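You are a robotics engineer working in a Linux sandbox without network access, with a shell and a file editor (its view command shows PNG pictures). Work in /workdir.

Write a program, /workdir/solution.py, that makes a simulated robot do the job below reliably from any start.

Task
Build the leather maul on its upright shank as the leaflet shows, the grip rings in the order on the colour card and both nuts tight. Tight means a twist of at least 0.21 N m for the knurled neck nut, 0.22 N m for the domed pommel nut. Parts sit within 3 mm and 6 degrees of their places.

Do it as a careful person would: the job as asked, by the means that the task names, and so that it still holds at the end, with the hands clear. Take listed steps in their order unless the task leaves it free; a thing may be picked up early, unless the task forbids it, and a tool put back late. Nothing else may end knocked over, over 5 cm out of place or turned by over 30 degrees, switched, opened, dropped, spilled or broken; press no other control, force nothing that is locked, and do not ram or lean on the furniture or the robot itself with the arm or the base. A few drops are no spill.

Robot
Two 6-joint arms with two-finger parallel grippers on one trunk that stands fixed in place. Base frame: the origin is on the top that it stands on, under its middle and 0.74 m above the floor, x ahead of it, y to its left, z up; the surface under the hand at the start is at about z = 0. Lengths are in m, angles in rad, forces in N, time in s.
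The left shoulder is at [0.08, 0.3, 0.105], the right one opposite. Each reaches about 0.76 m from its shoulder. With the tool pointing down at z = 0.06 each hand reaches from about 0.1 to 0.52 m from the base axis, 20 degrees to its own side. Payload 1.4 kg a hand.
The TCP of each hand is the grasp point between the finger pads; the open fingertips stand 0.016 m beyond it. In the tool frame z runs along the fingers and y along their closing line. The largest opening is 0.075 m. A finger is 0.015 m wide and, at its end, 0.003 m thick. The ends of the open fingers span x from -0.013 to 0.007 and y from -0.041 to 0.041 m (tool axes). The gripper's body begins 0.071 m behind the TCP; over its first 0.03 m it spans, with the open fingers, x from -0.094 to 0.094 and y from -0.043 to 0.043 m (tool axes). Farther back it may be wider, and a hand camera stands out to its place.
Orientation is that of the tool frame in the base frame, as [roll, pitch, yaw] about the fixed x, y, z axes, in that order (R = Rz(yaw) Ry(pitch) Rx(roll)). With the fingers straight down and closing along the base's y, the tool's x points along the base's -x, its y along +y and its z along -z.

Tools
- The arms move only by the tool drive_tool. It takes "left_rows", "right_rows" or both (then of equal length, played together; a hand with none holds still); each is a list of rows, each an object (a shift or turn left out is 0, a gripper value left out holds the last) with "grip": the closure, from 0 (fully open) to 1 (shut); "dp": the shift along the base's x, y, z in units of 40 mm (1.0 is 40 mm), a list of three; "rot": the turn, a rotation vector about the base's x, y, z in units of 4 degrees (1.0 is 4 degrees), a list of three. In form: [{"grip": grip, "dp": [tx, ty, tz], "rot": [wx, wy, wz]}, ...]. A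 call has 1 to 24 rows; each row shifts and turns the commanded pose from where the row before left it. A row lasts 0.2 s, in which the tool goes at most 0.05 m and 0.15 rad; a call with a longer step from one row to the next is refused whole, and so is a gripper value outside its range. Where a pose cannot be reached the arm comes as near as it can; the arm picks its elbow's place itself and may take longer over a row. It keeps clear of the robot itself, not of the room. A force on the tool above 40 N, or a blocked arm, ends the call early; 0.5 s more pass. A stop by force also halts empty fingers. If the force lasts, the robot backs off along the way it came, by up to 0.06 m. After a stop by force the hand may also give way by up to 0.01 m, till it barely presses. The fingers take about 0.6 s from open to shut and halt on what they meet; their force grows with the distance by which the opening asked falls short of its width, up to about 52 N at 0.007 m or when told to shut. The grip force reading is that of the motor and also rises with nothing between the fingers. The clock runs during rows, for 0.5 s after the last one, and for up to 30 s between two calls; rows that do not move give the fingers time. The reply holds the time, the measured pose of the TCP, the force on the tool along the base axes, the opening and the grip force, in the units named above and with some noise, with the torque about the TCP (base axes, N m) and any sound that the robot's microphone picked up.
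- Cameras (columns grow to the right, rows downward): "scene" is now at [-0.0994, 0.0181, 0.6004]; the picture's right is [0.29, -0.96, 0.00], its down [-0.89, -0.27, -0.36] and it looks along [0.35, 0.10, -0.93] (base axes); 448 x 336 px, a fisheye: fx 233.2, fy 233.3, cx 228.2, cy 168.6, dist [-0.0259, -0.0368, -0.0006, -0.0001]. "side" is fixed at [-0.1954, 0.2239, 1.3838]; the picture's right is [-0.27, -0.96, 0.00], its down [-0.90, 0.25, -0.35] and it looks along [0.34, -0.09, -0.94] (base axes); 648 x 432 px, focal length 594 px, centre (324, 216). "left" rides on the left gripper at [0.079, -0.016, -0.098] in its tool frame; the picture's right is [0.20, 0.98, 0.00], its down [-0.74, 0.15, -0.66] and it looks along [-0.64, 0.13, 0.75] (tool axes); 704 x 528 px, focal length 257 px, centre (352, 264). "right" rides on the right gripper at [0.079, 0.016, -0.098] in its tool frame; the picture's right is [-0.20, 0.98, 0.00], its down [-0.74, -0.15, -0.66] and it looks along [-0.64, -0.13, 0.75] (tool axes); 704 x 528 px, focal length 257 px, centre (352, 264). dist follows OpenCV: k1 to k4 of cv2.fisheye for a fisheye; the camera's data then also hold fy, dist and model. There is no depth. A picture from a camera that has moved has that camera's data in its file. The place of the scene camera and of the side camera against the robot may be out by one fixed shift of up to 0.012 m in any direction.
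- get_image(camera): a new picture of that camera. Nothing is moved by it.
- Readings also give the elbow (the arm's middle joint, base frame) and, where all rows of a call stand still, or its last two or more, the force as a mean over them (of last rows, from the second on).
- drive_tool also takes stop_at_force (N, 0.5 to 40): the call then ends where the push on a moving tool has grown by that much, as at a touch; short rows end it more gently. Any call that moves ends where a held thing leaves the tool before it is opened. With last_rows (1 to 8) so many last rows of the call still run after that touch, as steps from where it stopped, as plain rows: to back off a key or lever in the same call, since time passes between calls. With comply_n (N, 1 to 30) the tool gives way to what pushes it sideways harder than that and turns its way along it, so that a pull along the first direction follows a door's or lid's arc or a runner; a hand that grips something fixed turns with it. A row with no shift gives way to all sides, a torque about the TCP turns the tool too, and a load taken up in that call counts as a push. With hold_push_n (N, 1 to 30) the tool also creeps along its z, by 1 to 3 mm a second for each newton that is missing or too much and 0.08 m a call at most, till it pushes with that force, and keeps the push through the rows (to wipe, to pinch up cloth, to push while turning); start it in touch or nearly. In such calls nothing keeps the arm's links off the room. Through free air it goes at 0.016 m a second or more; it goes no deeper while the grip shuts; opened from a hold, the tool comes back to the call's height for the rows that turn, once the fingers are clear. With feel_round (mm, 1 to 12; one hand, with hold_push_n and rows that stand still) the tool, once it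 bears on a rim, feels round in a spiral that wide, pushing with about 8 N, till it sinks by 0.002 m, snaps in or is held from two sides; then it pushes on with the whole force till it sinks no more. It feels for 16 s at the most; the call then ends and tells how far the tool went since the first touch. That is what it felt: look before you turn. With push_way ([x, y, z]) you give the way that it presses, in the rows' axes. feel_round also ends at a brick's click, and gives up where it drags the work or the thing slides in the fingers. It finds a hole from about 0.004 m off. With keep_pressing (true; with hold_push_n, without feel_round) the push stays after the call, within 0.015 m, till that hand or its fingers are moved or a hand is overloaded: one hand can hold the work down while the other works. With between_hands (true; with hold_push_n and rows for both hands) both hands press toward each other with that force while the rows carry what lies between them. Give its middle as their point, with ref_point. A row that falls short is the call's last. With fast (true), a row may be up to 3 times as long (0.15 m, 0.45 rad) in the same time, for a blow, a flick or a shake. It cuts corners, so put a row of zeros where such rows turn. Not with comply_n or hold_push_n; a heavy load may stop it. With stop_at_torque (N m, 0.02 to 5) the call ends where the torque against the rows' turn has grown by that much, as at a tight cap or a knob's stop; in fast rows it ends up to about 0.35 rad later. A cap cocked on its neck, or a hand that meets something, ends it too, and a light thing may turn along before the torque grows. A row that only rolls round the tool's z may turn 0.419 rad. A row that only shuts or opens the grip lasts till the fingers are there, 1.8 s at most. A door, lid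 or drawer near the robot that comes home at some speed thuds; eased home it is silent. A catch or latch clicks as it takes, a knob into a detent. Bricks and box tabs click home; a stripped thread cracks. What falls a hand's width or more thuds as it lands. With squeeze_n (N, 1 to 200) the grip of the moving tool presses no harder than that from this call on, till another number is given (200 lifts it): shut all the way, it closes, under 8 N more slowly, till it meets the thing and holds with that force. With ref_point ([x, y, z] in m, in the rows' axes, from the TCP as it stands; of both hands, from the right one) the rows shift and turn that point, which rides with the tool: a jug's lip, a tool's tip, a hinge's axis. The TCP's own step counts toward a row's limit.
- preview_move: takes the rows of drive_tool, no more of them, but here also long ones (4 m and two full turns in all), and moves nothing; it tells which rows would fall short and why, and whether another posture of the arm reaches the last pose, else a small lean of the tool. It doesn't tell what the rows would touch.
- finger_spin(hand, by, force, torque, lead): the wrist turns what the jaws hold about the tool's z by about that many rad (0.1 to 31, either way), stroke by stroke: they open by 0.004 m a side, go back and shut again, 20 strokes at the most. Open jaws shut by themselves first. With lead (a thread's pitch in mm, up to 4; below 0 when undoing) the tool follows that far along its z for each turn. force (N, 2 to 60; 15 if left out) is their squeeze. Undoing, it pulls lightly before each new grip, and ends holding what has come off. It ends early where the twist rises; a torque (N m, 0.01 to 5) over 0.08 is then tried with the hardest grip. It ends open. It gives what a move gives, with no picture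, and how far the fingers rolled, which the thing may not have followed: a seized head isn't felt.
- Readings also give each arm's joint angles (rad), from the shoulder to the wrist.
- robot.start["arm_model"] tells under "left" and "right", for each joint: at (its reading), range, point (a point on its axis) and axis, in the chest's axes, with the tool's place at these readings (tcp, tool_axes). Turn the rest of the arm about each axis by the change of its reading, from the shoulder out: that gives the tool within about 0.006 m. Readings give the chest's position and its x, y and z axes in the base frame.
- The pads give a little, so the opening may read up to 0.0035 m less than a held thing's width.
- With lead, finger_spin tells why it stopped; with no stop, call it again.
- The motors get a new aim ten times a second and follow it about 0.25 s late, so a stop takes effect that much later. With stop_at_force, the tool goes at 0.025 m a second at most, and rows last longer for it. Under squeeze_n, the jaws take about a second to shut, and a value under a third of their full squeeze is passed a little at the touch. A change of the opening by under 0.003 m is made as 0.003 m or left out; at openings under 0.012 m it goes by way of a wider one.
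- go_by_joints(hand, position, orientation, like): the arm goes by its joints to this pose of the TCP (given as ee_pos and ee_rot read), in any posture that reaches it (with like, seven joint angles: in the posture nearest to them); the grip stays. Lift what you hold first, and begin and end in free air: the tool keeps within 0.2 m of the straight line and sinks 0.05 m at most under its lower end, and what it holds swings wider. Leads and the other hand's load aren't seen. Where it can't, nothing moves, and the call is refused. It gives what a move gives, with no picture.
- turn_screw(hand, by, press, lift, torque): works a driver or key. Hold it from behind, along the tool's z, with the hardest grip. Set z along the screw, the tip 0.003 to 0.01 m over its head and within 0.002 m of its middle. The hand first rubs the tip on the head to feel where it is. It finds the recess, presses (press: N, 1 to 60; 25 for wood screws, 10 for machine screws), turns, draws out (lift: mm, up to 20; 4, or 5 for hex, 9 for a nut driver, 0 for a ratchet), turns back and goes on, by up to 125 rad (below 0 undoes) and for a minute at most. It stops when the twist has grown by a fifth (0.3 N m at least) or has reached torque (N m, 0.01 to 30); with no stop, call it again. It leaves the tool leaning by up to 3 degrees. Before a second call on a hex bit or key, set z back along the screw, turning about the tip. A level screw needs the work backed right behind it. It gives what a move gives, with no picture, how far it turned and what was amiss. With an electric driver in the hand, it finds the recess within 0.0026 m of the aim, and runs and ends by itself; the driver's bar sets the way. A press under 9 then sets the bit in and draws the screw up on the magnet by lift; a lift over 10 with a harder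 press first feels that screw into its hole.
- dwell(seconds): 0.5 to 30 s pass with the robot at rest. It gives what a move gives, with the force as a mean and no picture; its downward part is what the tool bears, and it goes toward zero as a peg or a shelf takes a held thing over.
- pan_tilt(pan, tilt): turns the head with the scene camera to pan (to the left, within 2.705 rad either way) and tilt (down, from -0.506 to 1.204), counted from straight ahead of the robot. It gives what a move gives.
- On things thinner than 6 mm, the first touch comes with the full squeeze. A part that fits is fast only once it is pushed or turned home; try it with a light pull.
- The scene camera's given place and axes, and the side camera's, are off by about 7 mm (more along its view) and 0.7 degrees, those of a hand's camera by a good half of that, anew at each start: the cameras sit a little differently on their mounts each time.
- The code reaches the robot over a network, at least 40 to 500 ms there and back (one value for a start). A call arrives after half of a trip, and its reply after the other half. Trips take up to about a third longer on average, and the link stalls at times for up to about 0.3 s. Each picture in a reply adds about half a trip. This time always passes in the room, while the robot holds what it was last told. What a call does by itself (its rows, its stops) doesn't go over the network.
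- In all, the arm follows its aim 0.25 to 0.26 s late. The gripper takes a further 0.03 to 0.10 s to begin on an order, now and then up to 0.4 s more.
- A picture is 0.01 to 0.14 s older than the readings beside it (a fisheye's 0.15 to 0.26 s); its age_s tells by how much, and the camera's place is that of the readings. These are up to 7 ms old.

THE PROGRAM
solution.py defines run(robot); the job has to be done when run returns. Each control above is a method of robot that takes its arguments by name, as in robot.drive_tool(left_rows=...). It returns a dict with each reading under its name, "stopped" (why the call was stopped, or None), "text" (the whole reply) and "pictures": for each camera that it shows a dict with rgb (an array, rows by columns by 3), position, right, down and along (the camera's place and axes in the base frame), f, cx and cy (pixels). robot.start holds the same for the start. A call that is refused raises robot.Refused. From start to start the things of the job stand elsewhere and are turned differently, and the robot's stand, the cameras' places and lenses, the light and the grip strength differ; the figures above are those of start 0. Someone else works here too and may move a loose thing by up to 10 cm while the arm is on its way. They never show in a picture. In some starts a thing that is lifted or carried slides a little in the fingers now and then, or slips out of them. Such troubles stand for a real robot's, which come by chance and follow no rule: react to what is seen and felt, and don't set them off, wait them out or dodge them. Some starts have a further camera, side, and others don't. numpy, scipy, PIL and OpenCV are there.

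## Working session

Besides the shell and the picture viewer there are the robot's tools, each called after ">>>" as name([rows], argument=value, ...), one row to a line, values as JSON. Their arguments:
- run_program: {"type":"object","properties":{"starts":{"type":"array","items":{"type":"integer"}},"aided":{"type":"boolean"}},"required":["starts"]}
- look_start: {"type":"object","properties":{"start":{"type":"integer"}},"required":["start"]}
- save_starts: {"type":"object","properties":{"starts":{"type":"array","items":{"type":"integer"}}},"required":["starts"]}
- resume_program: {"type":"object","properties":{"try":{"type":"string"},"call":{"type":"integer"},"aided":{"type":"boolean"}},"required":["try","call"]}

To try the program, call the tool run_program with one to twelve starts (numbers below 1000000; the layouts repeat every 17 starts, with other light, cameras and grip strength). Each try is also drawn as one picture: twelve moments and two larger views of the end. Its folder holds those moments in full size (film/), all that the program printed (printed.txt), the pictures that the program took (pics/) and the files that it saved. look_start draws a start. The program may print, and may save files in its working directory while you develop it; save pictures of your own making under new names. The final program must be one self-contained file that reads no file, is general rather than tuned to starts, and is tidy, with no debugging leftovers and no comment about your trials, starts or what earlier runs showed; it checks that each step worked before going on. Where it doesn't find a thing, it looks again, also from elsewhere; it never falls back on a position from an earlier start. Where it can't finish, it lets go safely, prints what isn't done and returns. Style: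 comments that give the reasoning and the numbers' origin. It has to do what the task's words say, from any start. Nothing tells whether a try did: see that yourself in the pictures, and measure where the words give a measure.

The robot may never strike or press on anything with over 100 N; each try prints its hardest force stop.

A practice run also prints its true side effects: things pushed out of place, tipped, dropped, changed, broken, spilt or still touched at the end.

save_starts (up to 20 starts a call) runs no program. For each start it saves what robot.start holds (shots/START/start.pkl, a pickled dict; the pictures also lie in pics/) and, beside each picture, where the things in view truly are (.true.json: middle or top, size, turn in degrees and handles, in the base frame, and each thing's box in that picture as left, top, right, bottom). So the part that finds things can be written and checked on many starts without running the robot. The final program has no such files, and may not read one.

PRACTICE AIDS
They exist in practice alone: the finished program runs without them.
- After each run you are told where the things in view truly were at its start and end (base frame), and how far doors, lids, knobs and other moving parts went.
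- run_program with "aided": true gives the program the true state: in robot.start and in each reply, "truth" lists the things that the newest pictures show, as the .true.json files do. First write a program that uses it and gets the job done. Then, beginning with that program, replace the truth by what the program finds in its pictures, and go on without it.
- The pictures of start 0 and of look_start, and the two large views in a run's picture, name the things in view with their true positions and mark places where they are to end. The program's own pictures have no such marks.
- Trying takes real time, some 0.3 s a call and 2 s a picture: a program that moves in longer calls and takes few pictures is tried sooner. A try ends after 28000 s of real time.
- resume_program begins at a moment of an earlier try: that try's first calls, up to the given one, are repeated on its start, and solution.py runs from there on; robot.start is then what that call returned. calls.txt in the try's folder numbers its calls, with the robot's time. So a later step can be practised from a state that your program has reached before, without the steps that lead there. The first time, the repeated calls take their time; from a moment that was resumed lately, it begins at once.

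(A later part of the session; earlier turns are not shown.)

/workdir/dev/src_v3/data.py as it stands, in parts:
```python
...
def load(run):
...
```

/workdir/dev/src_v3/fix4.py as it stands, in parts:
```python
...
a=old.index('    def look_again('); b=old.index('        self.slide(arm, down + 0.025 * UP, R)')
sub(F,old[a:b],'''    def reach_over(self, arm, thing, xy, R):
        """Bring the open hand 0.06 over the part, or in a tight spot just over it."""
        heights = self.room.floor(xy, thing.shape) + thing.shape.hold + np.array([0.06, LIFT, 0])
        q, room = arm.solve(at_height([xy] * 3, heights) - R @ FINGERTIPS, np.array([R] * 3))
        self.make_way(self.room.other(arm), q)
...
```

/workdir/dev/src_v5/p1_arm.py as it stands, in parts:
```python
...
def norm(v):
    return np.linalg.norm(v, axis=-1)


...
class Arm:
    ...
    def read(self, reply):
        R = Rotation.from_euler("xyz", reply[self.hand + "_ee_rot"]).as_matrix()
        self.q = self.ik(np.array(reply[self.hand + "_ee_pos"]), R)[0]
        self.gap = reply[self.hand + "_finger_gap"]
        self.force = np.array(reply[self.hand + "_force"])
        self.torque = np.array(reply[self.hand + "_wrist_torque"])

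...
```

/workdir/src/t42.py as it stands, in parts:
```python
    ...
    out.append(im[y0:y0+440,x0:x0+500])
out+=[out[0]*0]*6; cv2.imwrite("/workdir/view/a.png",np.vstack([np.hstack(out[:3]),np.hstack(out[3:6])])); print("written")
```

>>> run_program(starts=[187,188,189,190,191,192,193,194,195,196,197,198])

```text
start 187: the program ran to its end; ended at 1479 s after 913 calls; force stops 0; side effects: none; picture: runs/046_start187/film.png
truly, at the start (base frame, m): maul head middle [0.38, 0.026, 0.03], turned 109.0 degrees; wide brass washer middle [0.238, 0.388, 0.004], turned 100.0 degrees; leather grip ring middle [0.274, -0.277, 0.005], turned 88.0 degrees; leather grip ring middle [0.303, 0.229, 0.005], turned -41.0 degrees; leather grip ring middle [0.251, -0.084, 0.005], turned 87.0 degrees; leather grip ring middle [0.48, 0.016, 0.005], turned 152.0 degrees; leather grip ring middle [0.252, 0.16, 0.005], turned 106.0 degrees; leather grip ring middle [0.024, -0.145, 0.005], turned 115.0 degrees; leather grip ring middle [0.133, 0.181, 0.005], turned 146.0 degrees; leather grip ring middle [0.248, -0.142, 0.005], turned -154.0 degrees; leather grip ring middle [0.375, 0.152, 0.005], turned -72.0 degrees; small brass washer middle [0.141, -0.277, 0.004], turned -141.0 degrees; knurled neck nut middle [0.275, -0.212, 0.007], turned -41.0 degrees; domed pommel nut middle [0.154, 0.087, 0.011], turned 161.0 degrees; colour card middle [0.473, 0.358, 0.068], turned -107.0 degrees; leaflet middle [0.521, -0.262, 0.133], turned -91.0 degrees
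truly, at the end (base frame, m): maul head middle [0.28, 0.061, 0.05], turned 100.0 degrees; wide brass washer middle [0.28, 0.061, 0.084], turned 74.0 degrees; leather grip ring middle [0.28, 0.06, 0.157], turned 159.0 degrees; leather grip ring middle [0.28, 0.06, 0.177], turned -76.0 degrees; leather grip ring middle [0.28, 0.06, 0.127], turned 94.0 degrees; leather grip ring middle [0.28, 0.06, 0.137], turned 138.0 degrees; leather grip ring middle [0.28, 0.06, 0.147], turned 120.0 degrees; leather grip ring middle [0.28, 0.06, 0.107], turned 145.0 degrees; leather grip ring middle [0.28, 0.06, 0.167], turned 118.0 degrees; leather grip ring middle [0.28, 0.06, 0.117], turned -156.0 degrees; leather grip ring middle [0.28, 0.059, 0.187], turned -110.0 degrees; small brass washer middle [0.28, 0.059, 0.195], turned 82.0 degrees; knurled neck nut middle [0.28, 0.06, 0.095], turned -42.0 degrees; domed pommel nut middle [0.28, 0.06, 0.21], turned 121.0 degrees; colour card middle [0.473, 0.358, 0.068], turned -107.0 degrees; leaflet middle [0.521, -0.262, 0.133], turned -91.0 degrees
Trying again: the wide washer is no longer where it was.
Trying again: the wide washer is no longer where it was.
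Trying again: from close by that is not the ring wanted.
Trying again: from close by that is not the ring wanted.
Trying again: the ring is no longer where it was.
Trying again: the left arm was stopped (stopped in row 7 (left hand): the held thing left the tool; the commanded pose is now the measured one).

start 188: the program ran to its end; ended at 2359 s after 1108 calls; force stops 0; side effects: none; picture: runs/046_start188/film.png
truly, at the start (base frame, m): maul head middle [0.104, -0.107, 0.03], turned -146.0 degrees; wide brass washer middle [0.224, -0.103, 0.004], turned 180.0 degrees; leather grip ring middle [0.361, -0.323, 0.005], turned 68.0 degrees; leather grip ring middle [0.391, 0.062, 0.005], turned 27.0 degrees; leather grip ring middle [0.326, -0.191, 0.005], turned -138.0 degrees; leather grip ring middle [0.235, 0.266, 0.005], turned -165.0 degrees; leather grip ring middle [0.195, 0.028, 0.005], turned 8.0 degrees; leather grip ring middle [0.335, -0.254, 0.005], turned -127.0 degrees; leather grip ring middle [0.222, 0.201, 0.005], turned 150.0 degrees; leather grip ring middle [0.352, -0.089, 0.005], turned -88.0 degrees; leather grip ring middle [0.358, 0.133, 0.005], turned 156.0 degrees; small brass washer middle [0.368, -0.034, 0.004], turned 54.0 degrees; knurled neck nut middle [0.253, -0.369, 0.007], turned 105.0 degrees; domed pommel nut middle [0.291, -0.115, 0.011], turned -105.0 degrees; colour card middle [0.416, 0.291, 0.068], turned -53.0 degrees; leaflet middle [0.536, -0.234, 0.133], turned -91.0 degrees
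truly, at the end (base frame, m): maul head middle [0.28, 0.01, 0.05], turned -137.0 degrees; wide brass washer middle [0.28, 0.011, 0.084], turned 179.0 degrees; leather grip ring middle [0.28, 0.01, 0.107], turned 126.0 degrees; leather grip ring middle [0.28, 0.01, 0.117], turned 7.0 degrees; leather grip ring middle [0.28, 0.01, 0.167], turned -109.0 degrees; leather grip ring middle [0.28, 0.009, 0.157], turned 148.0 degrees; leather grip ring middle [0.28, 0.01, 0.147], turned -10.0 degrees; leather grip ring middle [0.28, 0.01, 0.137], turned -105.0 degrees; leather grip ring middle [0.28, 0.01, 0.127], turned 132.0 degrees; leather grip ring middle [0.28, 0.01, 0.177], turned -94.0 degrees; leather grip ring middle [0.28, 0.01, 0.187], turned 132.0 degrees; small brass washer middle [0.28, 0.009, 0.195], turned -19.0 degrees; knurled neck nut middle [0.28, 0.01, 0.095], turned -174.0 degrees; domed pommel nut middle [0.28, 0.01, 0.21], turned -119.0 degrees; colour card middle [0.416, 0.291, 0.068], turned -53.0 degrees; leaflet middle [0.536, -0.234, 0.133], turned -91.0 degrees
Trying again: the head is no longer where it was.
Trying again: the ring is no longer where it was.
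Trying again: the ring is no longer where it was.
Trying again: the ring is no longer where it was.
Trying again: the ring is no longer where it was.
Trying again: the ring is no longer where it was.
Trying again: the pommel nut is no longer where it was.

start 189: the program ran to its end; ended at 1434 s after 880 calls; force stops 0; side effects: none; picture: runs/046_start189/film.png
truly, at the start (base frame, m): maul head middle [0.239, 0.142, 0.03], turned 40.0 degrees; wide brass washer middle [0.166, 0.026, 0.004], turned -8.0 degrees; leather grip ring middle [0.232, -0.024, 0.005], turned 77.0 degrees; leather grip ring middle [0.133, 0.24, 0.005], turned 98.0 degrees; leather grip ring middle [0.191, -0.181, 0.005], turned 82.0 degrees; leather grip ring middle [0.331, 0.36, 0.005], turned 130.0 degrees; leather grip ring middle [0.249, 0.231, 0.005], turned 44.0 degrees; leather grip ring middle [0.306, -0.204, 0.005], turned -89.0 degrees; leather grip ring middle [0.34, -0.13, 0.005], turned -31.0 degrees; leather grip ring middle [0.401, -0.038, 0.005], turned 154.0 degrees; leather grip ring middle [0.472, 0.051, 0.005], turned 124.0 degrees; small brass washer middle [0.395, -0.321, 0.004], turned 101.0 degrees; knurled neck nut middle [0.137, -0.085, 0.007], turned -55.0 degrees; domed pommel nut middle [0.417, -0.109, 0.011], turned -25.0 degrees; colour card middle [0.539, 0.269, 0.068], turned -107.0 degrees; leaflet middle [0.586, -0.221, 0.133], turned -90.0 degrees
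truly, at the end (base frame, m): maul head middle [0.33, 0.011, 0.05], turned 30.0 degrees; wide brass washer middle [0.33, 0.011, 0.084], turned 18.0 degrees; leather grip ring middle [0.33, 0.01, 0.157], turned 65.0 degrees; leather grip ring middle [0.33, 0.011, 0.177], turned -75.0 degrees; leather grip ring middle [0.33, 0.01, 0.127], turned 107.0 degrees; leather grip ring middle [0.33, 0.01, 0.107], turned 67.0 degrees; leather grip ring middle [0.33, 0.01, 0.147], turned 20.0 degrees; leather grip ring middle [0.331, 0.01, 0.137], turned -75.0 degrees; leather grip ring middle [0.33, 0.01, 0.167], turned -23.0 degrees; leather grip ring middle [0.33, 0.01, 0.117], turned 108.0 degrees; leather grip ring middle [0.33, 0.011, 0.187], turned 105.0 degrees; small brass washer middle [0.33, 0.011, 0.195], turned 151.0 degrees; knurled neck nut middle [0.33, 0.01, 0.095], turned -42.0 degrees; domed pommel nut middle [0.33, 0.01, 0.21], turned -33.0 degrees; colour card middle [0.539, 0.269, 0.068], turned -107.0 degrees; maul shank middle [0.33, 0.01, 0.11], turned -91.0 degrees
Trying again: the fingers did not close on the head.

start 190: the program ran to its end; ended at 1345 s after 843 calls; force stops 0; side effects: none; picture: runs/046_start190/film.png
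truly, at the start (base frame, m): maul head middle [0.437, 0.109, 0.03], turned -86.0 degrees; wide brass washer middle [0.434, 0.273, 0.004], turned 121.0 degrees; leather grip ring middle [0.345, -0.192, 0.005], turned -80.0 degrees; leather grip ring middle [0.219, 0.285, 0.005], turned -69.0 degrees; leather grip ring middle [0.336, -0.126, 0.005], turned -22.0 degrees; leather grip ring middle [0.229, -0.048, 0.005], turned -139.0 degrees; leather grip ring middle [0.331, 0.337, 0.005], turned 38.0 degrees; leather grip ring middle [0.101, -0.133, 0.005], turned -145.0 degrees; leather grip ring middle [0.496, 0.04, 0.005], turned 71.0 degrees; leather grip ring middle [0.418, -0.286, 0.005], turned -34.0 degrees; leather grip ring middle [0.196, 0.063, 0.005], turned 82.0 degrees; small brass washer middle [0.241, 0.007, 0.004], turned 3.0 degrees; knurled neck nut middle [0.164, -0.143, 0.007], turned -163.0 degrees; domed pommel nut middle [0.439, -0.199, 0.011], turned 19.0 degrees; leaflet middle [0.599, -0.24, 0.133], turned -90.0 degrees; colour card middle [0.603, 0.175, 0.068], turned -85.0 degrees
truly, at the end (base frame, m): maul head middle [0.33, 0.01, 0.05], turned -107.0 degrees; wide brass washer middle [0.33, 0.01, 0.084], turned 133.0 degrees; leather grip ring middle [0.33, 0.01, 0.107], turned -67.0 degrees; leather grip ring middle [0.33, 0.01, 0.177], turned -169.0 degrees; leather grip ring middle [0.33, 0.01, 0.127], turned -14.0 degrees; leather grip ring middle [0.33, 0.01, 0.157], turned -117.0 degrees; leather grip ring middle [0.33, 0.01, 0.147], turned -19.0 degrees; leather grip ring middle [0.33, 0.01, 0.137], turned -104.0 degrees; leather grip ring middle [0.33, 0.01, 0.167], turned 52.0 degrees; leather grip ring middle [0.331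, 0.01, 0.117], turned 12.0 degrees; leather grip ring middle [0.33, 0.01, 0.187], turned 91.0 degrees; small brass washer middle [0.33, 0.009, 0.195], turned -18.0 degrees; knurled neck nut middle [0.33, 0.01, 0.095], turned -104.0 degrees; domed pommel nut middle [0.33, 0.01, 0.21], turned 26.0 degrees; maul shank middle [0.33, 0.01, 0.11], turned -91.0 degrees
Trying again: the fingers did not close on the head.

start 191: the program ran to its end; ended at 1611 s after 873 calls; force stops 0; side effects: none; picture: runs/046_start191/film.png
truly, at the start (base frame, m): maul head middle [0.201, 0.102, 0.03], turned -121.0 degrees; wide brass washer middle [0.267, 0.332, 0.004], turned -169.0 degrees; leather grip ring middle [0.37, 0.066, 0.005], turned 16.0 degrees; leather grip ring middle [0.266, 0.397, 0.005], turned -3.0 degrees; leather grip ring middle [0.443, -0.019, 0.005], turned -35.0 degrees; leather grip ring middle [0.381, 0.327, 0.005], turned 155.0 degrees; leather grip ring middle [0.421, 0.477, 0.005], turned 155.0 degrees; leather grip ring middle [0.216, -0.026, 0.005], turned -69.0 degrees; leather grip ring middle [0.452, 0.143, 0.005], turned -148.0 degrees; leather grip ring middle [0.313, -0.002, 0.005], turned 76.0 degrees; leather grip ring middle [0.255, 0.475, 0.005], turned -47.0 degrees; small brass washer middle [0.438, -0.076, 0.004], turned -174.0 degrees; knurled neck nut middle [0.285, 0.088, 0.007], turned 94.0 degrees; domed pommel nut middle [0.144, -0.049, 0.011], turned -96.0 degrees; maul shank middle [0.33, 0.21, 0.11], turned -90.0 degrees; colour card middle [0.606, 0.422, 0.068], turned -92.0 degrees
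truly, at the end (base frame, m): maul head middle [0.33, 0.211, 0.05], turned -44.0 degrees; wide brass washer middle [0.329, 0.21, 0.084], turned 137.0 degrees; leather grip ring middle [0.33, 0.21, 0.157], turned 33.0 degrees; leather grip ring middle [0.33, 0.21, 0.177], turned -71.0 degrees; leather grip ring middle [0.33, 0.21, 0.127], turned -2.0 degrees; leather grip ring middle [0.33, 0.21, 0.107], turned 137.0 degrees; leather grip ring middle [0.33, 0.21, 0.147], turned 102.0 degrees; leather grip ring middle [0.33, 0.21, 0.137], turned -26.0 degrees; leather grip ring middle [0.33, 0.21, 0.167], turned -175.0 degrees; leather grip ring middle [0.33, 0.21, 0.117], turned 113.0 degrees; leather grip ring middle [0.33, 0.21, 0.187], turned -110.0 degrees; small brass washer middle [0.33, 0.21, 0.195], turned -124.0 degrees; knurled neck nut middle [0.33, 0.21, 0.095], turned 133.0 degrees; domed pommel nut middle [0.33, 0.21, 0.21], turned -64.0 degrees; maul shank middle [0.33, 0.21, 0.11], turned -91.0 degrees
Trying again: the fingers did not close on the neck nut.
Trying again: the left arm was stopped (stopped in row 4 (left hand): the held thing left the tool; the commanded pose is now the measured one).

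start 192: the program ran to its end; ended at 1304 s after 788 calls; force stops 0; side effects: none; picture: runs/046_start192/film.png
truly, at the start (base frame, m): maul head middle [0.294, 0.128, 0.03], turned -82.0 degrees; wide brass washer middle [0.128, 0.069, 0.004], turned 164.0 degrees; leather grip ring middle [0.152, -0.152, 0.005], turned -142.0 degrees; leather grip ring middle [0.268, 0.417, 0.005], turned -33.0 degrees; leather grip ring middle [0.274, -0.249, 0.005], turned -50.0 degrees; leather grip ring middle [0.442, 0.256, 0.005], turned 35.0 degrees; leather grip ring middle [0.27, 0.274, 0.005], turned -180.0 degrees; leather grip ring middle [0.236, 0.008, 0.005], turned 116.0 degrees; leather grip ring middle [0.34, 0.237, 0.005], turned -122.0 degrees; leather grip ring middle [0.153, -0.086, 0.005], turned 150.0 degrees; leather grip ring middle [0.181, 0.163, 0.005], turned -40.0 degrees; small brass washer middle [0.352, -0.085, 0.004], turned 10.0 degrees; knurled neck nut middle [0.408, -0.046, 0.007], turned -16.0 degrees; domed pommel nut middle [0.283, -0.128, 0.011], turned 178.0 degrees; leaflet middle [0.558, -0.312, 0.133], turned -92.0 degrees; colour card middle [0.575, 0.171, 0.068], turned -74.0 degrees
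truly, at the end (base frame, m): maul head middle [0.33, 0.009, 0.05], turned -90.0 degrees; wide brass washer middle [0.331, 0.01, 0.084], turned 161.0 degrees; leather grip ring middle [0.33, 0.01, 0.107], turned -112.0 degrees; leather grip ring middle [0.33, 0.01, 0.177], turned -128.0 degrees; leather grip ring middle [0.33, 0.01, 0.127], turned -30.0 degrees; leather grip ring middle [0.33, 0.01, 0.137], turned -8.0 degrees; leather grip ring middle [0.33, 0.01, 0.147], turned 118.0 degrees; leather grip ring middle [0.33, 0.01, 0.157], turned 118.0 degrees; leather grip ring middle [0.33, 0.01, 0.167], turned -159.0 degrees; leather grip ring middle [0.33, 0.011, 0.117], turned 178.0 degrees; leather grip ring middle [0.33, 0.01, 0.187], turned -70.0 degrees; small brass washer middle [0.33, 0.01, 0.195], turned -17.0 degrees; knurled neck nut middle [0.33, 0.01, 0.095], turned 109.0 degrees; domed pommel nut middle [0.33, 0.01, 0.21], turned 172.0 degrees; leaflet middle [0.558, -0.312, 0.133], turned -92.0 degrees; maul shank middle [0.33, 0.01, 0.11], turned -91.0 degrees
Trying again: the wide washer is no longer where it was.

start 193: the program ran to its end; ended at 1363 s after 787 calls; force stops 0; side effects: none; picture: runs/046_start193/film.png
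truly, at the start (base frame, m): maul head middle [0.162, 0.064, 0.03], turned 75.0 degrees; wide brass washer middle [0.395, 0.264, 0.004], turned 158.0 degrees; leather grip ring middle [0.323, -0.263, 0.005], turned -38.0 degrees; leather grip ring middle [0.397, 0.137, 0.005], turned -122.0 degrees; leather grip ring middle [0.114, -0.009, 0.005], turned 37.0 degrees; leather grip ring middle [0.214, -0.024, 0.005], turned 87.0 degrees; leather grip ring middle [0.35, 0.344, 0.005], turned 14.0 degrees; leather grip ring middle [0.337, -0.329, 0.005], turned 51.0 degrees; leather grip ring middle [0.418, -0.055, 0.005], turned 92.0 degrees; leather grip ring middle [0.327, -0.173, 0.005], turned -138.0 degrees; leather grip ring middle [0.318, 0.139, 0.005], turned 140.0 degrees; small brass washer middle [0.233, -0.269, 0.004], turned 4.0 degrees; knurled neck nut middle [0.248, -0.081, 0.007], turned -115.0 degrees; domed pommel nut middle [0.06, -0.112, 0.011], turned -163.0 degrees; colour card middle [0.516, 0.211, 0.068], turned -87.0 degrees; leaflet middle [0.599, -0.24, 0.133], turned -90.0 degrees
truly, at the end (base frame, m): maul head middle [0.33, 0.01, 0.05], turned 45.0 degrees; wide brass washer middle [0.331, 0.01, 0.084], turned 87.0 degrees; leather grip ring middle [0.33, 0.01, 0.157], turned 0.0 degrees; leather grip ring middle [0.33, 0.01, 0.177], turned -147.0 degrees; leather grip ring middle [0.33, 0.01, 0.127], turned 70.0 degrees; leather grip ring middle [0.33, 0.01, 0.107], turned 102.0 degrees; leather grip ring middle [0.33, 0.01, 0.147], turned -48.0 degrees; leather grip ring middle [0.33, 0.01, 0.137], turned 110.0 degrees; leather grip ring middle [0.33, 0.01, 0.167], turned 103.0 degrees; leather grip ring middle [0.33, 0.01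, 0.117], turned -125.0 degrees; leather grip ring middle [0.33, 0.01, 0.187], turned 121.0 degrees; small brass washer middle [0.33, 0.01, 0.195], turned 90.0 degrees; knurled neck nut middle [0.33, 0.01, 0.095], turned -105.0 degrees; domed pommel nut middle [0.33, 0.01, 0.21], turned 160.0 degrees; colour card middle [0.516, 0.211, 0.068], turned -87.0 degrees; maul shank middle [0.33, 0.01, 0.11], turned -91.0 degrees
Trying again: the fingers did not close on the ring.

start 194: the program ran to its end; ended at 4957 s after 2003 calls; force stops 0; side effects: none; picture: runs/046_start194/film.png
truly, at the start (base frame, m): maul head middle [0.464, 0.027, 0.03], turned 13.0 degrees; wide brass washer middle [0.158, 0.102, 0.004], turned -156.0 degrees; leather grip ring middle [0.387, -0.152, 0.005], turned -38.0 degrees; leather grip ring middle [0.312, 0.249, 0.005], turned -111.0 degrees; leather grip ring middle [0.396, -0.26, 0.005], turned -89.0 degrees; leather grip ring middle [0.539, 0.009, 0.005], turned -180.0 degrees; leather grip ring middle [0.349, 0.362, 0.005], turned 84.0 degrees; leather grip ring middle [0.289, 0.192, 0.005], turned -26.0 degrees; leather grip ring middle [0.379, -0.074, 0.005], turned 47.0 degrees; leather grip ring middle [0.189, -0.16, 0.005], turned 89.0 degrees; leather grip ring middle [0.235, -0.038, 0.005], turned 5.0 degrees; small brass washer middle [0.226, 0.093, 0.004], turned -123.0 degrees; knurled neck nut middle [0.23, -0.289, 0.007], turned -180.0 degrees; domed pommel nut middle [0.116, -0.04, 0.011], turned -104.0 degrees; leaflet middle [0.58, -0.269, 0.133], turned -93.0 degrees; colour card middle [0.61, 0.246, 0.068], turned -87.0 degrees
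truly, at the end (base frame, m): maul head middle [0.33, 0.01, 0.05], turned -11.0 degrees; wide brass washer middle [0.331, 0.01, 0.084], turned -170.0 degrees; leather grip ring middle [0.347, -0.064, 0.009], turned -47.0 degrees; leather grip ring middle [0.33, 0.01, 0.117], turned -146.0 degrees; leather grip ring middle [0.33, 0.01, 0.127], turned -47.0 degrees; leather grip ring middle [0.33, 0.01, 0.137], turned 171.0 degrees; leather grip ring middle [0.33, 0.01, 0.147], turned 26.0 degrees; leather grip ring middle [0.33, 0.01, 0.107], turned -41.0 degrees; leather grip ring middle [0.379, -0.074, 0.005], turned 47.0 degrees; leather grip ring middle [0.189, -0.16, 0.005], turned 89.0 degrees; leather grip ring middle [0.235, -0.038, 0.005], turned 5.0 degrees; small brass washer middle [0.226, 0.093, 0.004], turned -123.0 degrees; knurled neck nut middle [0.33, 0.01, 0.095], turned -104.0 degrees; domed pommel nut middle [0.116, -0.04, 0.011], turned -104.0 degrees; leaflet middle [0.58, -0.269, 0.133], turned -93.0 degrees; maul shank middle [0.33, 0.01, 0.11], turned -91.0 degrees
Trying again: the fingers did not close on the head.
Trying again: the right arm was stopped (stopped in row 5 (right hand): the held thing left the tool; the commanded pose is now the measured one).
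Trying again: the ring is nowhere to be seen.
Trying again: the ring is not on the shank.
Trying again: the ring is nowhere to be seen.
Trying again: the ring is not on the shank.
Trying again: the ring is nowhere to be seen.
Trying again: the ring is not on the shank.
Trying again: the ring is nowhere to be seen.
Trying again: the ring is not on the shank.
Trying again: the ring is nowhere to be seen.
Trying again: the ring is not on the shank.
Trying again: the ring is nowhere to be seen.
Trying again: the ring is not on the shank.
Trying again: the ring is nowhere to be seen.
Trying again: the ring is not on the shank.
Trying again: the ring is nowhere to be seen.
Trying again: the ring is not on the shank.
Trying again: the ring is nowhere to be seen.
Trying again: the ring is not on the shank.
Stopped: the ring could not be put on. Not done: ring, ring, ring, ring, small washer, pommel nut.

start 195: the program ran to its end; ended at 1475 s after 833 calls; force stops 0; side effects: none; picture: runs/046_start195/film.png
truly, at the start (base frame, m): maul head middle [0.347, 0.121, 0.03], turned 58.0 degrees; wide brass washer middle [0.083, -0.099, 0.004], turned 16.0 degrees; leather grip ring middle [0.115, -0.471, 0.005], turned -175.0 degrees; leather grip ring middle [0.203, -0.077, 0.005], turned -100.0 degrees; leather grip ring middle [0.398, -0.526, 0.005], turned -161.0 degrees; leather grip ring middle [0.22, -0.163, 0.005], turned 14.0 degrees; leather grip ring middle [0.458, -0.116, 0.005], turned 98.0 degrees; leather grip ring middle [0.272, -0.322, 0.005], turned 104.0 degrees; leather grip ring middle [0.295, -0.018, 0.005], turned -15.0 degrees; leather grip ring middle [0.343, -0.297, 0.005], turned -129.0 degrees; leather grip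 ring middle [0.539, -0.137, 0.005], turned 167.0 degrees; small brass washer middle [0.308, -0.521, 0.004], turned -162.0 degrees; knurled neck nut middle [0.456, -0.205, 0.007], turned -53.0 degrees; domed pommel nut middle [0.392, -0.387, 0.011], turned 69.0 degrees; maul shank middle [0.33, -0.19, 0.11], turned -90.0 degrees; colour card middle [0.472, 0.081, 0.068], turned -78.0 degrees
truly, at the end (base frame, m): maul head middle [0.329, -0.19, 0.05], turned 23.0 degrees; wide brass washer middle [0.33, -0.189, 0.084], turned -7.0 degrees; leather grip ring middle [0.33, -0.19, 0.157], turned -7.0 degrees; leather grip ring middle [0.33, -0.19, 0.177], turned -151.0 degrees; leather grip ring middle [0.33, -0.19, 0.127], turned -107.0 degrees; leather grip ring middle [0.33, -0.19, 0.107], turned 36.0 degrees; leather grip ring middle [0.33, -0.19, 0.147], turned 121.0 degrees; leather grip ring middle [0.33, -0.19, 0.137], turned 150.0 degrees; leather grip ring middle [0.33, -0.19, 0.167], turned -45.0 degrees; leather grip ring middle [0.329, -0.19, 0.117], turned -145.0 degrees; leather grip ring middle [0.33, -0.19, 0.187], turned 167.0 degrees; small brass washer middle [0.33, -0.19, 0.195], turned -103.0 degrees; knurled neck nut middle [0.33, -0.19, 0.095], turned -86.0 degrees; domed pommel nut middle [0.33, -0.19, 0.21], turned 76.0 degrees; maul shank middle [0.33, -0.19, 0.11], turned -91.0 degrees

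start 196: the program ran to its end; ended at 1498 s after 851 calls; force stops 0; side effects: none; picture: runs/046_start196/film.png
truly, at the start (base frame, m): maul head middle [0.387, -0.168, 0.03], turned -8.0 degrees; wide brass washer middle [0.226, 0.26, 0.004], turned -120.0 degrees; leather grip ring middle [0.448, -0.382, 0.005], turned 78.0 degrees; leather grip ring middle [0.446, 0.135, 0.005], turned 10.0 degrees; leather grip ring middle [0.407, 0.017, 0.005], turned 156.0 degrees; leather grip ring middle [0.41, -0.065, 0.005], turned -147.0 degrees; leather grip ring middle [0.368, 0.195, 0.005], turned 118.0 degrees; leather grip ring middle [0.456, -0.247, 0.005], turned 153.0 degrees; leather grip ring middle [0.135, 0.007, 0.005], turned 22.0 degrees; leather grip ring middle [0.27, -0.125, 0.005], turned 166.0 degrees; leather grip ring middle [0.235, 0.171, 0.005], turned 148.0 degrees; small brass washer middle [0.294, 0.119, 0.004], turned 20.0 degrees; knurled neck nut middle [0.368, -0.295, 0.007], turned 108.0 degrees; domed pommel nut middle [0.143, -0.079, 0.011], turned -36.0 degrees; colour card middle [0.482, 0.279, 0.068], turned -102.0 degrees; leaflet middle [0.599, -0.24, 0.133], turned -90.0 degrees
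truly, at the end (base frame, m): maul head middle [0.33, 0.01, 0.05], turned 8.0 degrees; wide brass washer middle [0.33, 0.01, 0.084], turned 100.0 degrees; leather grip ring middle [0.33, 0.01, 0.107], turned 136.0 degrees; leather grip ring middle [0.33, 0.01, 0.177], turned -105.0 degrees; leather grip ring middle [0.33, 0.01, 0.167], turned 69.0 degrees; leather grip ring middle [0.33, 0.01, 0.157], turned 147.0 degrees; leather grip ring middle [0.33, 0.01, 0.147], turned 88.0 degrees; leather grip ring middle [0.33, 0.01, 0.137], turned -166.0 degrees; leather grip ring middle [0.33, 0.01, 0.127], turned 49.0 degrees; leather grip ring middle [0.33, 0.01, 0.117], turned -179.0 degrees; leather grip ring middle [0.33, 0.01, 0.187], turned 125.0 degrees; small brass washer middle [0.33, 0.01, 0.195], turned 8.0 degrees; knurled neck nut middle [0.33, 0.01, 0.095], turned 130.0 degrees; domed pommel nut middle [0.33, 0.01, 0.21], turned -7.0 degrees; colour card middle [0.482, 0.279, 0.068], turned -102.0 degrees; maul shank middle [0.33, 0.01, 0.11], turned -91.0 degrees
Trying again: the pommel nut is no longer where it was.

start 197: the program ran to its end; ended at 1327 s after 814 calls; force stops 0; side effects: none; picture: runs/046_start197/film.png
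truly, at the start (base frame, m): maul head middle [0.387, 0.275, 0.03], turned -87.0 degrees; wide brass washer middle [0.27, 0.169, 0.004], turned -90.0 degrees; leather grip ring middle [0.23, -0.092, 0.005], turned -176.0 degrees; leather grip ring middle [0.233, 0.089, 0.005], turned -10.0 degrees; leather grip ring middle [0.256, -0.031, 0.005], turned -129.0 degrees; leather grip ring middle [0.306, 0.363, 0.005], turned -43.0 degrees; leather grip ring middle [0.174, 0.084, 0.005], turned -129.0 degrees; leather grip ring middle [0.434, 0.086, 0.005], turned -39.0 degrees; leather grip ring middle [0.51, 0.27, 0.005], turned -70.0 degrees; leather grip ring middle [0.497, 0.117, 0.005], turned 120.0 degrees; leather grip ring middle [0.135, 0.205, 0.005], turned 90.0 degrees; small brass washer middle [0.403, -0.052, 0.004], turned -39.0 degrees; knurled neck nut middle [0.414, 0.145, 0.007], turned 173.0 degrees; domed pommel nut middle [0.132, -0.071, 0.011], turned -152.0 degrees; leaflet middle [0.573, -0.231, 0.133], turned -89.0 degrees; colour card middle [0.62, 0.218, 0.068], turned -103.0 degrees
truly, at the end (base frame, m): maul head middle [0.33, 0.06, 0.05], turned -126.0 degrees; wide brass washer middle [0.33, 0.061, 0.084], turned -108.0 degrees; leather grip ring middle [0.33, 0.06, 0.137], turned -151.0 degrees; leather grip ring middle [0.33, 0.06, 0.177], turned 5.0 degrees; leather grip ring middle [0.33, 0.06, 0.127], turned -131.0 degrees; leather grip ring middle [0.33, 0.06, 0.107], turned -100.0 degrees; leather grip ring middle [0.33, 0.06, 0.147], turned -138.0 degrees; leather grip ring middle [0.33, 0.06, 0.157], turned -25.0 degrees; leather grip ring middle [0.33, 0.06, 0.167], turned -110.0 degrees; leather grip ring middle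 [0.329, 0.06, 0.117], turned 101.0 degrees; leather grip ring middle [0.33, 0.06, 0.187], turned 10.0 degrees; small brass washer middle [0.33, 0.06, 0.195], turned -24.0 degrees; knurled neck nut middle [0.33, 0.06, 0.095], turned 128.0 degrees; domed pommel nut middle [0.33, 0.06, 0.21], turned -137.0 degrees; maul shank middle [0.33, 0.06, 0.11], turned -91.0 degrees; leaflet middle [0.573, -0.231, 0.133], turned -89.0 degrees

start 198: the program ran to its end; ended at 1571 s after 845 calls; force stops 0; side effects: none; picture: runs/046_start198/film.png
truly, at the start (base frame, m): maul head middle [0.24, 0.085, 0.03], turned -54.0 degrees; wide brass washer middle [0.423, 0.137, 0.004], turned -96.0 degrees; leather grip ring middle [0.206, -0.326, 0.005], turned -14.0 degrees; leather grip ring middle [0.502, 0.216, 0.005], turned -112.0 degrees; leather grip ring middle [0.273, -0.178, 0.005], turned 121.0 degrees; leather grip ring middle [0.351, 0.281, 0.005], turned -110.0 degrees; leather grip ring middle [0.344, 0.349, 0.005], turned 68.0 degrees; leather grip ring middle [0.431, -0.168, 0.005], turned 67.0 degrees; leather grip ring middle [0.357, -0.163, 0.005], turned -98.0 degrees; leather grip ring middle [0.312, -0.241, 0.005], turned 131.0 degrees; leather grip ring middle [0.398, 0.204, 0.005], turned -157.0 degrees; small brass washer middle [0.398, -0.081, 0.004], turned 158.0 degrees; knurled neck nut middle [0.158, -0.26, 0.007], turned -112.0 degrees; domed pommel nut middle [0.423, 0.035, 0.011], turned -88.0 degrees; leaflet middle [0.594, -0.218, 0.133], turned -91.0 degrees; colour card middle [0.626, 0.14, 0.068], turned -98.0 degrees
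truly, at the end (base frame, m): maul head middle [0.33, 0.01, 0.05], turned -73.0 degrees; wide brass washer middle [0.33, 0.01, 0.084], turned -114.0 degrees; leather grip ring middle [0.33, 0.01, 0.157], turned -32.0 degrees; leather grip ring middle [0.33, 0.009, 0.117], turned -150.0 degrees; leather grip ring middle [0.33, 0.01, 0.167], turned 138.0 degrees; leather grip ring middle [0.33, 0.01, 0.137], turned -162.0 degrees; leather grip ring middle [0.33, 0.01, 0.147], turned 8.0 degrees; leather grip ring middle [0.33, 0.01, 0.107], turned 96.0 degrees; leather grip ring middle [0.33, 0.01, 0.127], turned -88.0 degrees; leather grip ring middle [0.33, 0.01, 0.177], turned 167.0 degrees; leather grip ring middle [0.33, 0.01, 0.187], turned 169.0 degrees; small brass washer middle [0.33, 0.01, 0.195], turned -153.0 degrees; knurled neck nut middle [0.33, 0.01, 0.095], turned 6.0 degrees; domed pommel nut middle [0.33, 0.01, 0.21], turned -130.0 degrees; maul shank middle [0.33, 0.01, 0.11], turned -91.0 degrees
Trying again: the pommel nut is no longer where it was.
```

```bash
cd /workdir/runs/046_start194; ls | head; ls pics | wc -l; ls pics | tail -3; grep -n "left the tool" calls.txt | head; head -c 600 calls.txt; ls film
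```

```text
calls.txt
film
film.png
pics
printed.txt
solution.py
1034
996_left.png
998_right.json
998_right.png
1 1.0 s drive_tool
2 3.5 s drive_tool
3 6.2 s drive_tool
4 7.3 s drive_tool
5 9.8 s drive_tool
6 12.4 s drive_tool
7 14.1 s pan_tilt
8 15.4 s dwell
9 15.8 s get_image
10 22.3 s drive_tool
11 22.7 s get_image
12 26.3 s drive_tool
13 29.8 s drive_tool
14 30.2 s get_image
15 33.9 s drive_tool
16 37.1 s drive_tool
17 37.5 s get_image
18 41.4 s drive_tool
19 41.8 s get_image
20 45.1 s drive_tool
21 45.5 s get_image
22 48.7 s drive_tool
23 51.0 s drive_tool
24 51.4 s get_image
25 56.5 s drive_tool
26 59.0 s drive_tool
27 59.3 s get_image
28 62.9 s drive_tool
29 68.6 s drive_tool
30 70.7 s drive_tool00_0s.png
01_964s.png
02_1974s.png
03_2430s.png
04_3118s.png
05_3521s.png
06_3838s.png
07_3999s.png
08_4286s.png
09_4598s.png
10_4757s.png
11_4957s.png
```

```bash
cd /workdir/src; cat dev_note.py | head -120; cat p3_see.py | sed -n 1,333p | grep -n "def \|^class " ; python3 - <<'E'
import json,glob,numpy as np,os
fs=sorted(glob.glob('/workdir/runs/046_start194/pics/*.json'),key=lambda f:int(os.path.basename(f).split('_')[0]))
print(len(fs),[os.path.basename(f) for f in fs[60:75]]); print(open(fs[70]).read()[:400])
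E
```

```text
import numpy as np
np.set_printoptions(precision=2,suppress=True,linewidth=190)
CLOCK=[0,0]; NOTES=[]; QUIET=[False]
def note(*a):
    a=[(round(float(x),3) if isinstance(x,(float,np.floating)) else x) for x in a]
    s=f'[{CLOCK[0]:.0f}s #{CLOCK[1]}] '+' '.join(str(x).replace('\n','') for x in a); NOTES.append(s)
    if not QUIET[0]: print(s)
import pickle,cv2
TRUTH=[None]; DUMPS=[]; LAST={}
def _pack(view):
    return dict(p=view.p,R=view.R,f=view.f,centre=view.centre,hand=view.arm.hand,q=view.q,pic=LAST.get('n'),truth=TRUTH[0],clock=tuple(CLOCK))
def dump(view,arm,room,rod,part,rise):
    p,R=arm.tool(view.q if view.arm is arm else None)
    DUMPS.append(dict(_pack(view),kind='align',worker=arm.hand,tool=(p,R),gap=arm.gap,shape=arm.load.shape.name,load=(arm.load.centre.copy(),arm.load.axes.copy()),xy=room.plate.xy.copy(),built=room.built,rod=rod,part=part,rise=rise))
def dump_seat(view,room,index,shift):
    DUMPS.append(dict(_pack(view),kind='seat',xy=room.plate.xy.copy(),index=index,shift=shift))
def true_state(b,arm):
    if not LAST.get('aided'): return
    T=b.robot.get_image(camera=arm.hand).get('truth') or []
    sh=[t for t in T if 'shank' in t['name']]; hi=[t for t in T if t['centre'][2]>.21]
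    if sh and hi:
        p,R=arm.tool(); h=np.cross(R[:,1],[0,0,1]); d=np.array(hi[0]['centre'])-[*sh[0]['centre'][:2],.211+arm.load.shape.middle]
        note('   TRUE along,side,up',np.array([d@h,d@R[:,1],d[2]])*1e3,'tilt',hi[0]['tilt'],'model up',((p+R@arm.load.centre)[2]-.211-arm.load.shape.middle)*1e3)
def true_nut(b,arm,shape):
    T=[t for t in b.robot.log[-1][2].get('truth') or [] if shape.name.split()[0] in t['name'] or 'shank' in t['name']]
    if T: note('   TRUE nut',[(t['centre'][2],t['yaw'],t['tilt']) for t in T])
class Log:
    def __init__(s,robot):
        s.r=robot; s.start=robot.start; s.Refused=robot.Refused; s.log=[('start',{},s.strip(robot.start))]; LAST['aided']='truth' in robot.start; LAST['n']=0
    def strip(s,r):
        r=dict(r); r['pictures']={c:{k:v for k,v in p.items() if k!='rgb'} for c,p in r.get('pictures',{}).items()}; return r
    def __getattr__(s,n):
        f=getattr(s.r,n)
        def g(**kw):
            r=f(**kw); s.log.append((n,kw,s.strip(r))); CLOCK[0]=r.get('clock',CLOCK[0]); CLOCK[1]+=1
            if r.get('pictures'): LAST['n']+=1; TRUTH[0]=r.get('truth')
            ex=[l for l in r.get('text','').split('\n') if l and not l.startswith(('stops so far','clock','left_','right_','chest','head pan')) and 'joints allow' not in l]
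            if ex and n!='get_image': note('   !',n,' '.join(ex)[:300])
            return r
        return g
import copyreg,os
G={}
class P(pickle.Pickler):
    def persistent_id(s,o):
        if isinstance(o,Log): return 'robot'
        if type(o).__name__=='Shape':
            return [k for k,v in G.items() if v is o][0]
        if isinstance(o,type) and G.get(o.__name__) is o and o.__name__!='Rotation': return o.__name__
    def reducer_override(s,o):
        if not isinstance(o,type) and G.get(type(o).__name__) is type(o): return (blank,(type(o),),o.__dict__)
        return NotImplemented
def blank(c): return object.__new__(c)
class U(pickle.Unpickler):
    def persistent_load(s,k): return G[k]
def checkpoint(b,tag=''):
    if os.path.exists('/workdir/src/stop_after') and b.done>int(open('/workdir/src/stop_after').read()): raise KeyError('stop')
    poses=[a.poses for a in b.room.arms]
    for a in b.room.arms: a.poses=None
    with open(f'ck_{CLOCK[1]}.pkl','wb') as f: P(f).dump(b)
    for a,p in zip(b.room.arms,poses): a.poses=p
    note('checkpoint',tag)
def restore(path,g,robot=None):
    G.update(g); G['robot']=robot
    b=U(open(path,'rb')).load()
    for a in b.room.arms: a.poses=a._free_poses()
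    CLOCK[1]=int(path.split('_')[-1][:-4])
    return b
def logged(fn,g):
    def run(robot):
        import traceback,time
        L=Log(robot); QUIET[0]=True; G.update(g); t0=time.time()
        try:
            if 'arm_model' in robot.start and not robot.start.get('clock') and not os.path.exists('/workdir/src/force_resume'): fn(L)
            else:
                g['note']=note; exec(open('/workdir/src/resume.py').read(),dict(g,robot=L,restore=lambda p:restore('/workdir/runs/'+p,g,L),LAST=LAST))
        except Exception: note(traceback.format_exc().replace('\n',' | ')); print(traceback.format_exc()[-900:])
        finally:
            pickle.dump(L.log,open('log.pkl','wb')); pickle.dump(DUMPS,open('dumps.pkl','wb')); open('notes.txt','w').write('\n'.join(NOTES)+'\n'); print('end',CLOCK,LAST['n'],round(time.time()-t0))
    return run
6:def contrast(a, b):
12:def chroma(tone):
16:def sample(image, uv):
25:class View:
33:    def __init__(self, picture, arm=None, table_colour=None):
47:    def _find_table(self, colour):
66:    def project(self, points):
74:    def shows(self, uv, border=2):
79:    def outline(self, points, count=48):
92:    def edges(self, uv, normals, reach):
107:    def fit(self, shape, centre, reach=0.005):
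124:    def bore(self, top):
143:    def finger_ray(self, side):
160:    def round_things(self):
190:    def colour_of(self, shape, centre):
203:    def across(self, point):
207:    def rod(self, xy, lowest):
225:    def stack_ends(self, shape, centre, rises):
242:    def seek(self, points, shifts, cover):
252:    def stands_out(self, points, shifts, slack):
265:    def value(self, layer, points):
273:def paper_on_table(view, inner, outer):
277:def paper_edge(view, inner, outer):
282:def print_on_paper(view, inner, outer):
287:def board_on_table(view, inner, outer):
292:def sign_template(size, slack):
305:def stripes_template(slack):
315:def plate_template(size, slack):
324:def best_pose(views, template, poses):
517 ['520_right.json', '522_right.json', '526_scene.json', '529_scene.json', '532_scene.json', '534_right.json', '537_right.json', '540_left.json', '543_right.json', '546_right.json', '551_left.json', '553_left.json', '555_left.json', '559_scene.json', '562_scene.json']
{"position": [0.3808, 0.1597, 0.23], "right": [-0.8095, 0.5841, -0.0593], "down": [0.3432, 0.5527, 0.7594], "along": [0.4763, 0.5944, -0.6479], "f": 257.3, "cx": 352.0, "cy": 264.0, "age_s": 0.039}
```

```bash
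cd /workdir/src; cat > crops.py <<'E'
# python3 crops.py RUN x y first last [n]
import sys,json,glob,os,cv2,numpy as np
run=sys.argv[1]; P=np.array([float(sys.argv[2]),float(sys.argv[3]),0.005]); a,b=int(sys.argv[4]),int(sys.argv[5]); n=int(sys.argv[6]) if len(sys.argv)>6 else 12
fs=sorted(glob.glob(f'/workdir/runs/{run}/pics/*.json'),key=lambda f:int(os.path.basename(f).split('_')[0]))
out=[]
for f in fs:
    k=int(os.path.basename(f).split('_')[0])
    if not a<=k<=b or 'scene' in f or 'side' in f: continue
    c=json.load(open(f)); R=np.array([c['right'],c['down'],c['along']]); l=R@(P-c['position'])
    if l[2]<0.05 or np.linalg.norm(l)>0.45: continue
    u,v=c['cx']+c['f']*l[0]/l[2],c['cy']+c['f']*l[1]/l[2]
    if not(20<u<684 and 20<v<400): continue
    im=cv2.imread(f[:-4]+'png'); s=c['f']*0.075/l[2]
    M=np.array([[120/s,0,120-u*120/s],[0,120/s,120-v*120/s]]); t=cv2.warpAffine(im,M,(240,240),flags=cv2.INTER_CUBIC)
    cv2.putText(t,os.path.basename(f)[:-5],(3,14),0,.5,(0,0,255),1); out.append(t)
out=out[:n]; print(len(out),'ok')
while len(out)%4: out.append(np.zeros_like(out[0]))
cv2.imwrite('/workdir/view/a.png',np.vstack([np.hstack(out[i:i+4]) for i in range(0,len(out),4)]))
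E
python3 crops.py 046_start194 0.347 -0.064 505 620 12; sed -n 505,530p ../runs/046_start194/calls.txt | tr '\n' ';'
```

```text
11 ok
505 1062.9 s get_image;506 1065.6 s pan_tilt;507 1067.0 s dwell;508 1067.4 s get_image;509 1070.4 s pan_tilt;510 1071.8 s dwell;511 1072.1 s get_image;512 1076.1 s drive_tool;513 1076.5 s get_image;514 1080.4 s drive_tool;515 1080.7 s get_image;516 1085.3 s drive_tool;517 1089.5 s drive_tool;518 1089.9 s get_image;519 1094.5 s drive_tool;520 1098.4 s drive_tool;521 1098.7 s get_image;522 1102.6 s drive_tool;523 1103.0 s get_image;524 1106.8 s drive_tool;525 1111.9 s drive_tool;526 1112.2 s get_image;527 1117.1 s drive_tool;528 1117.5 s get_image;529 1122.0 s drive_tool;530 1122.4 s get_image;
```

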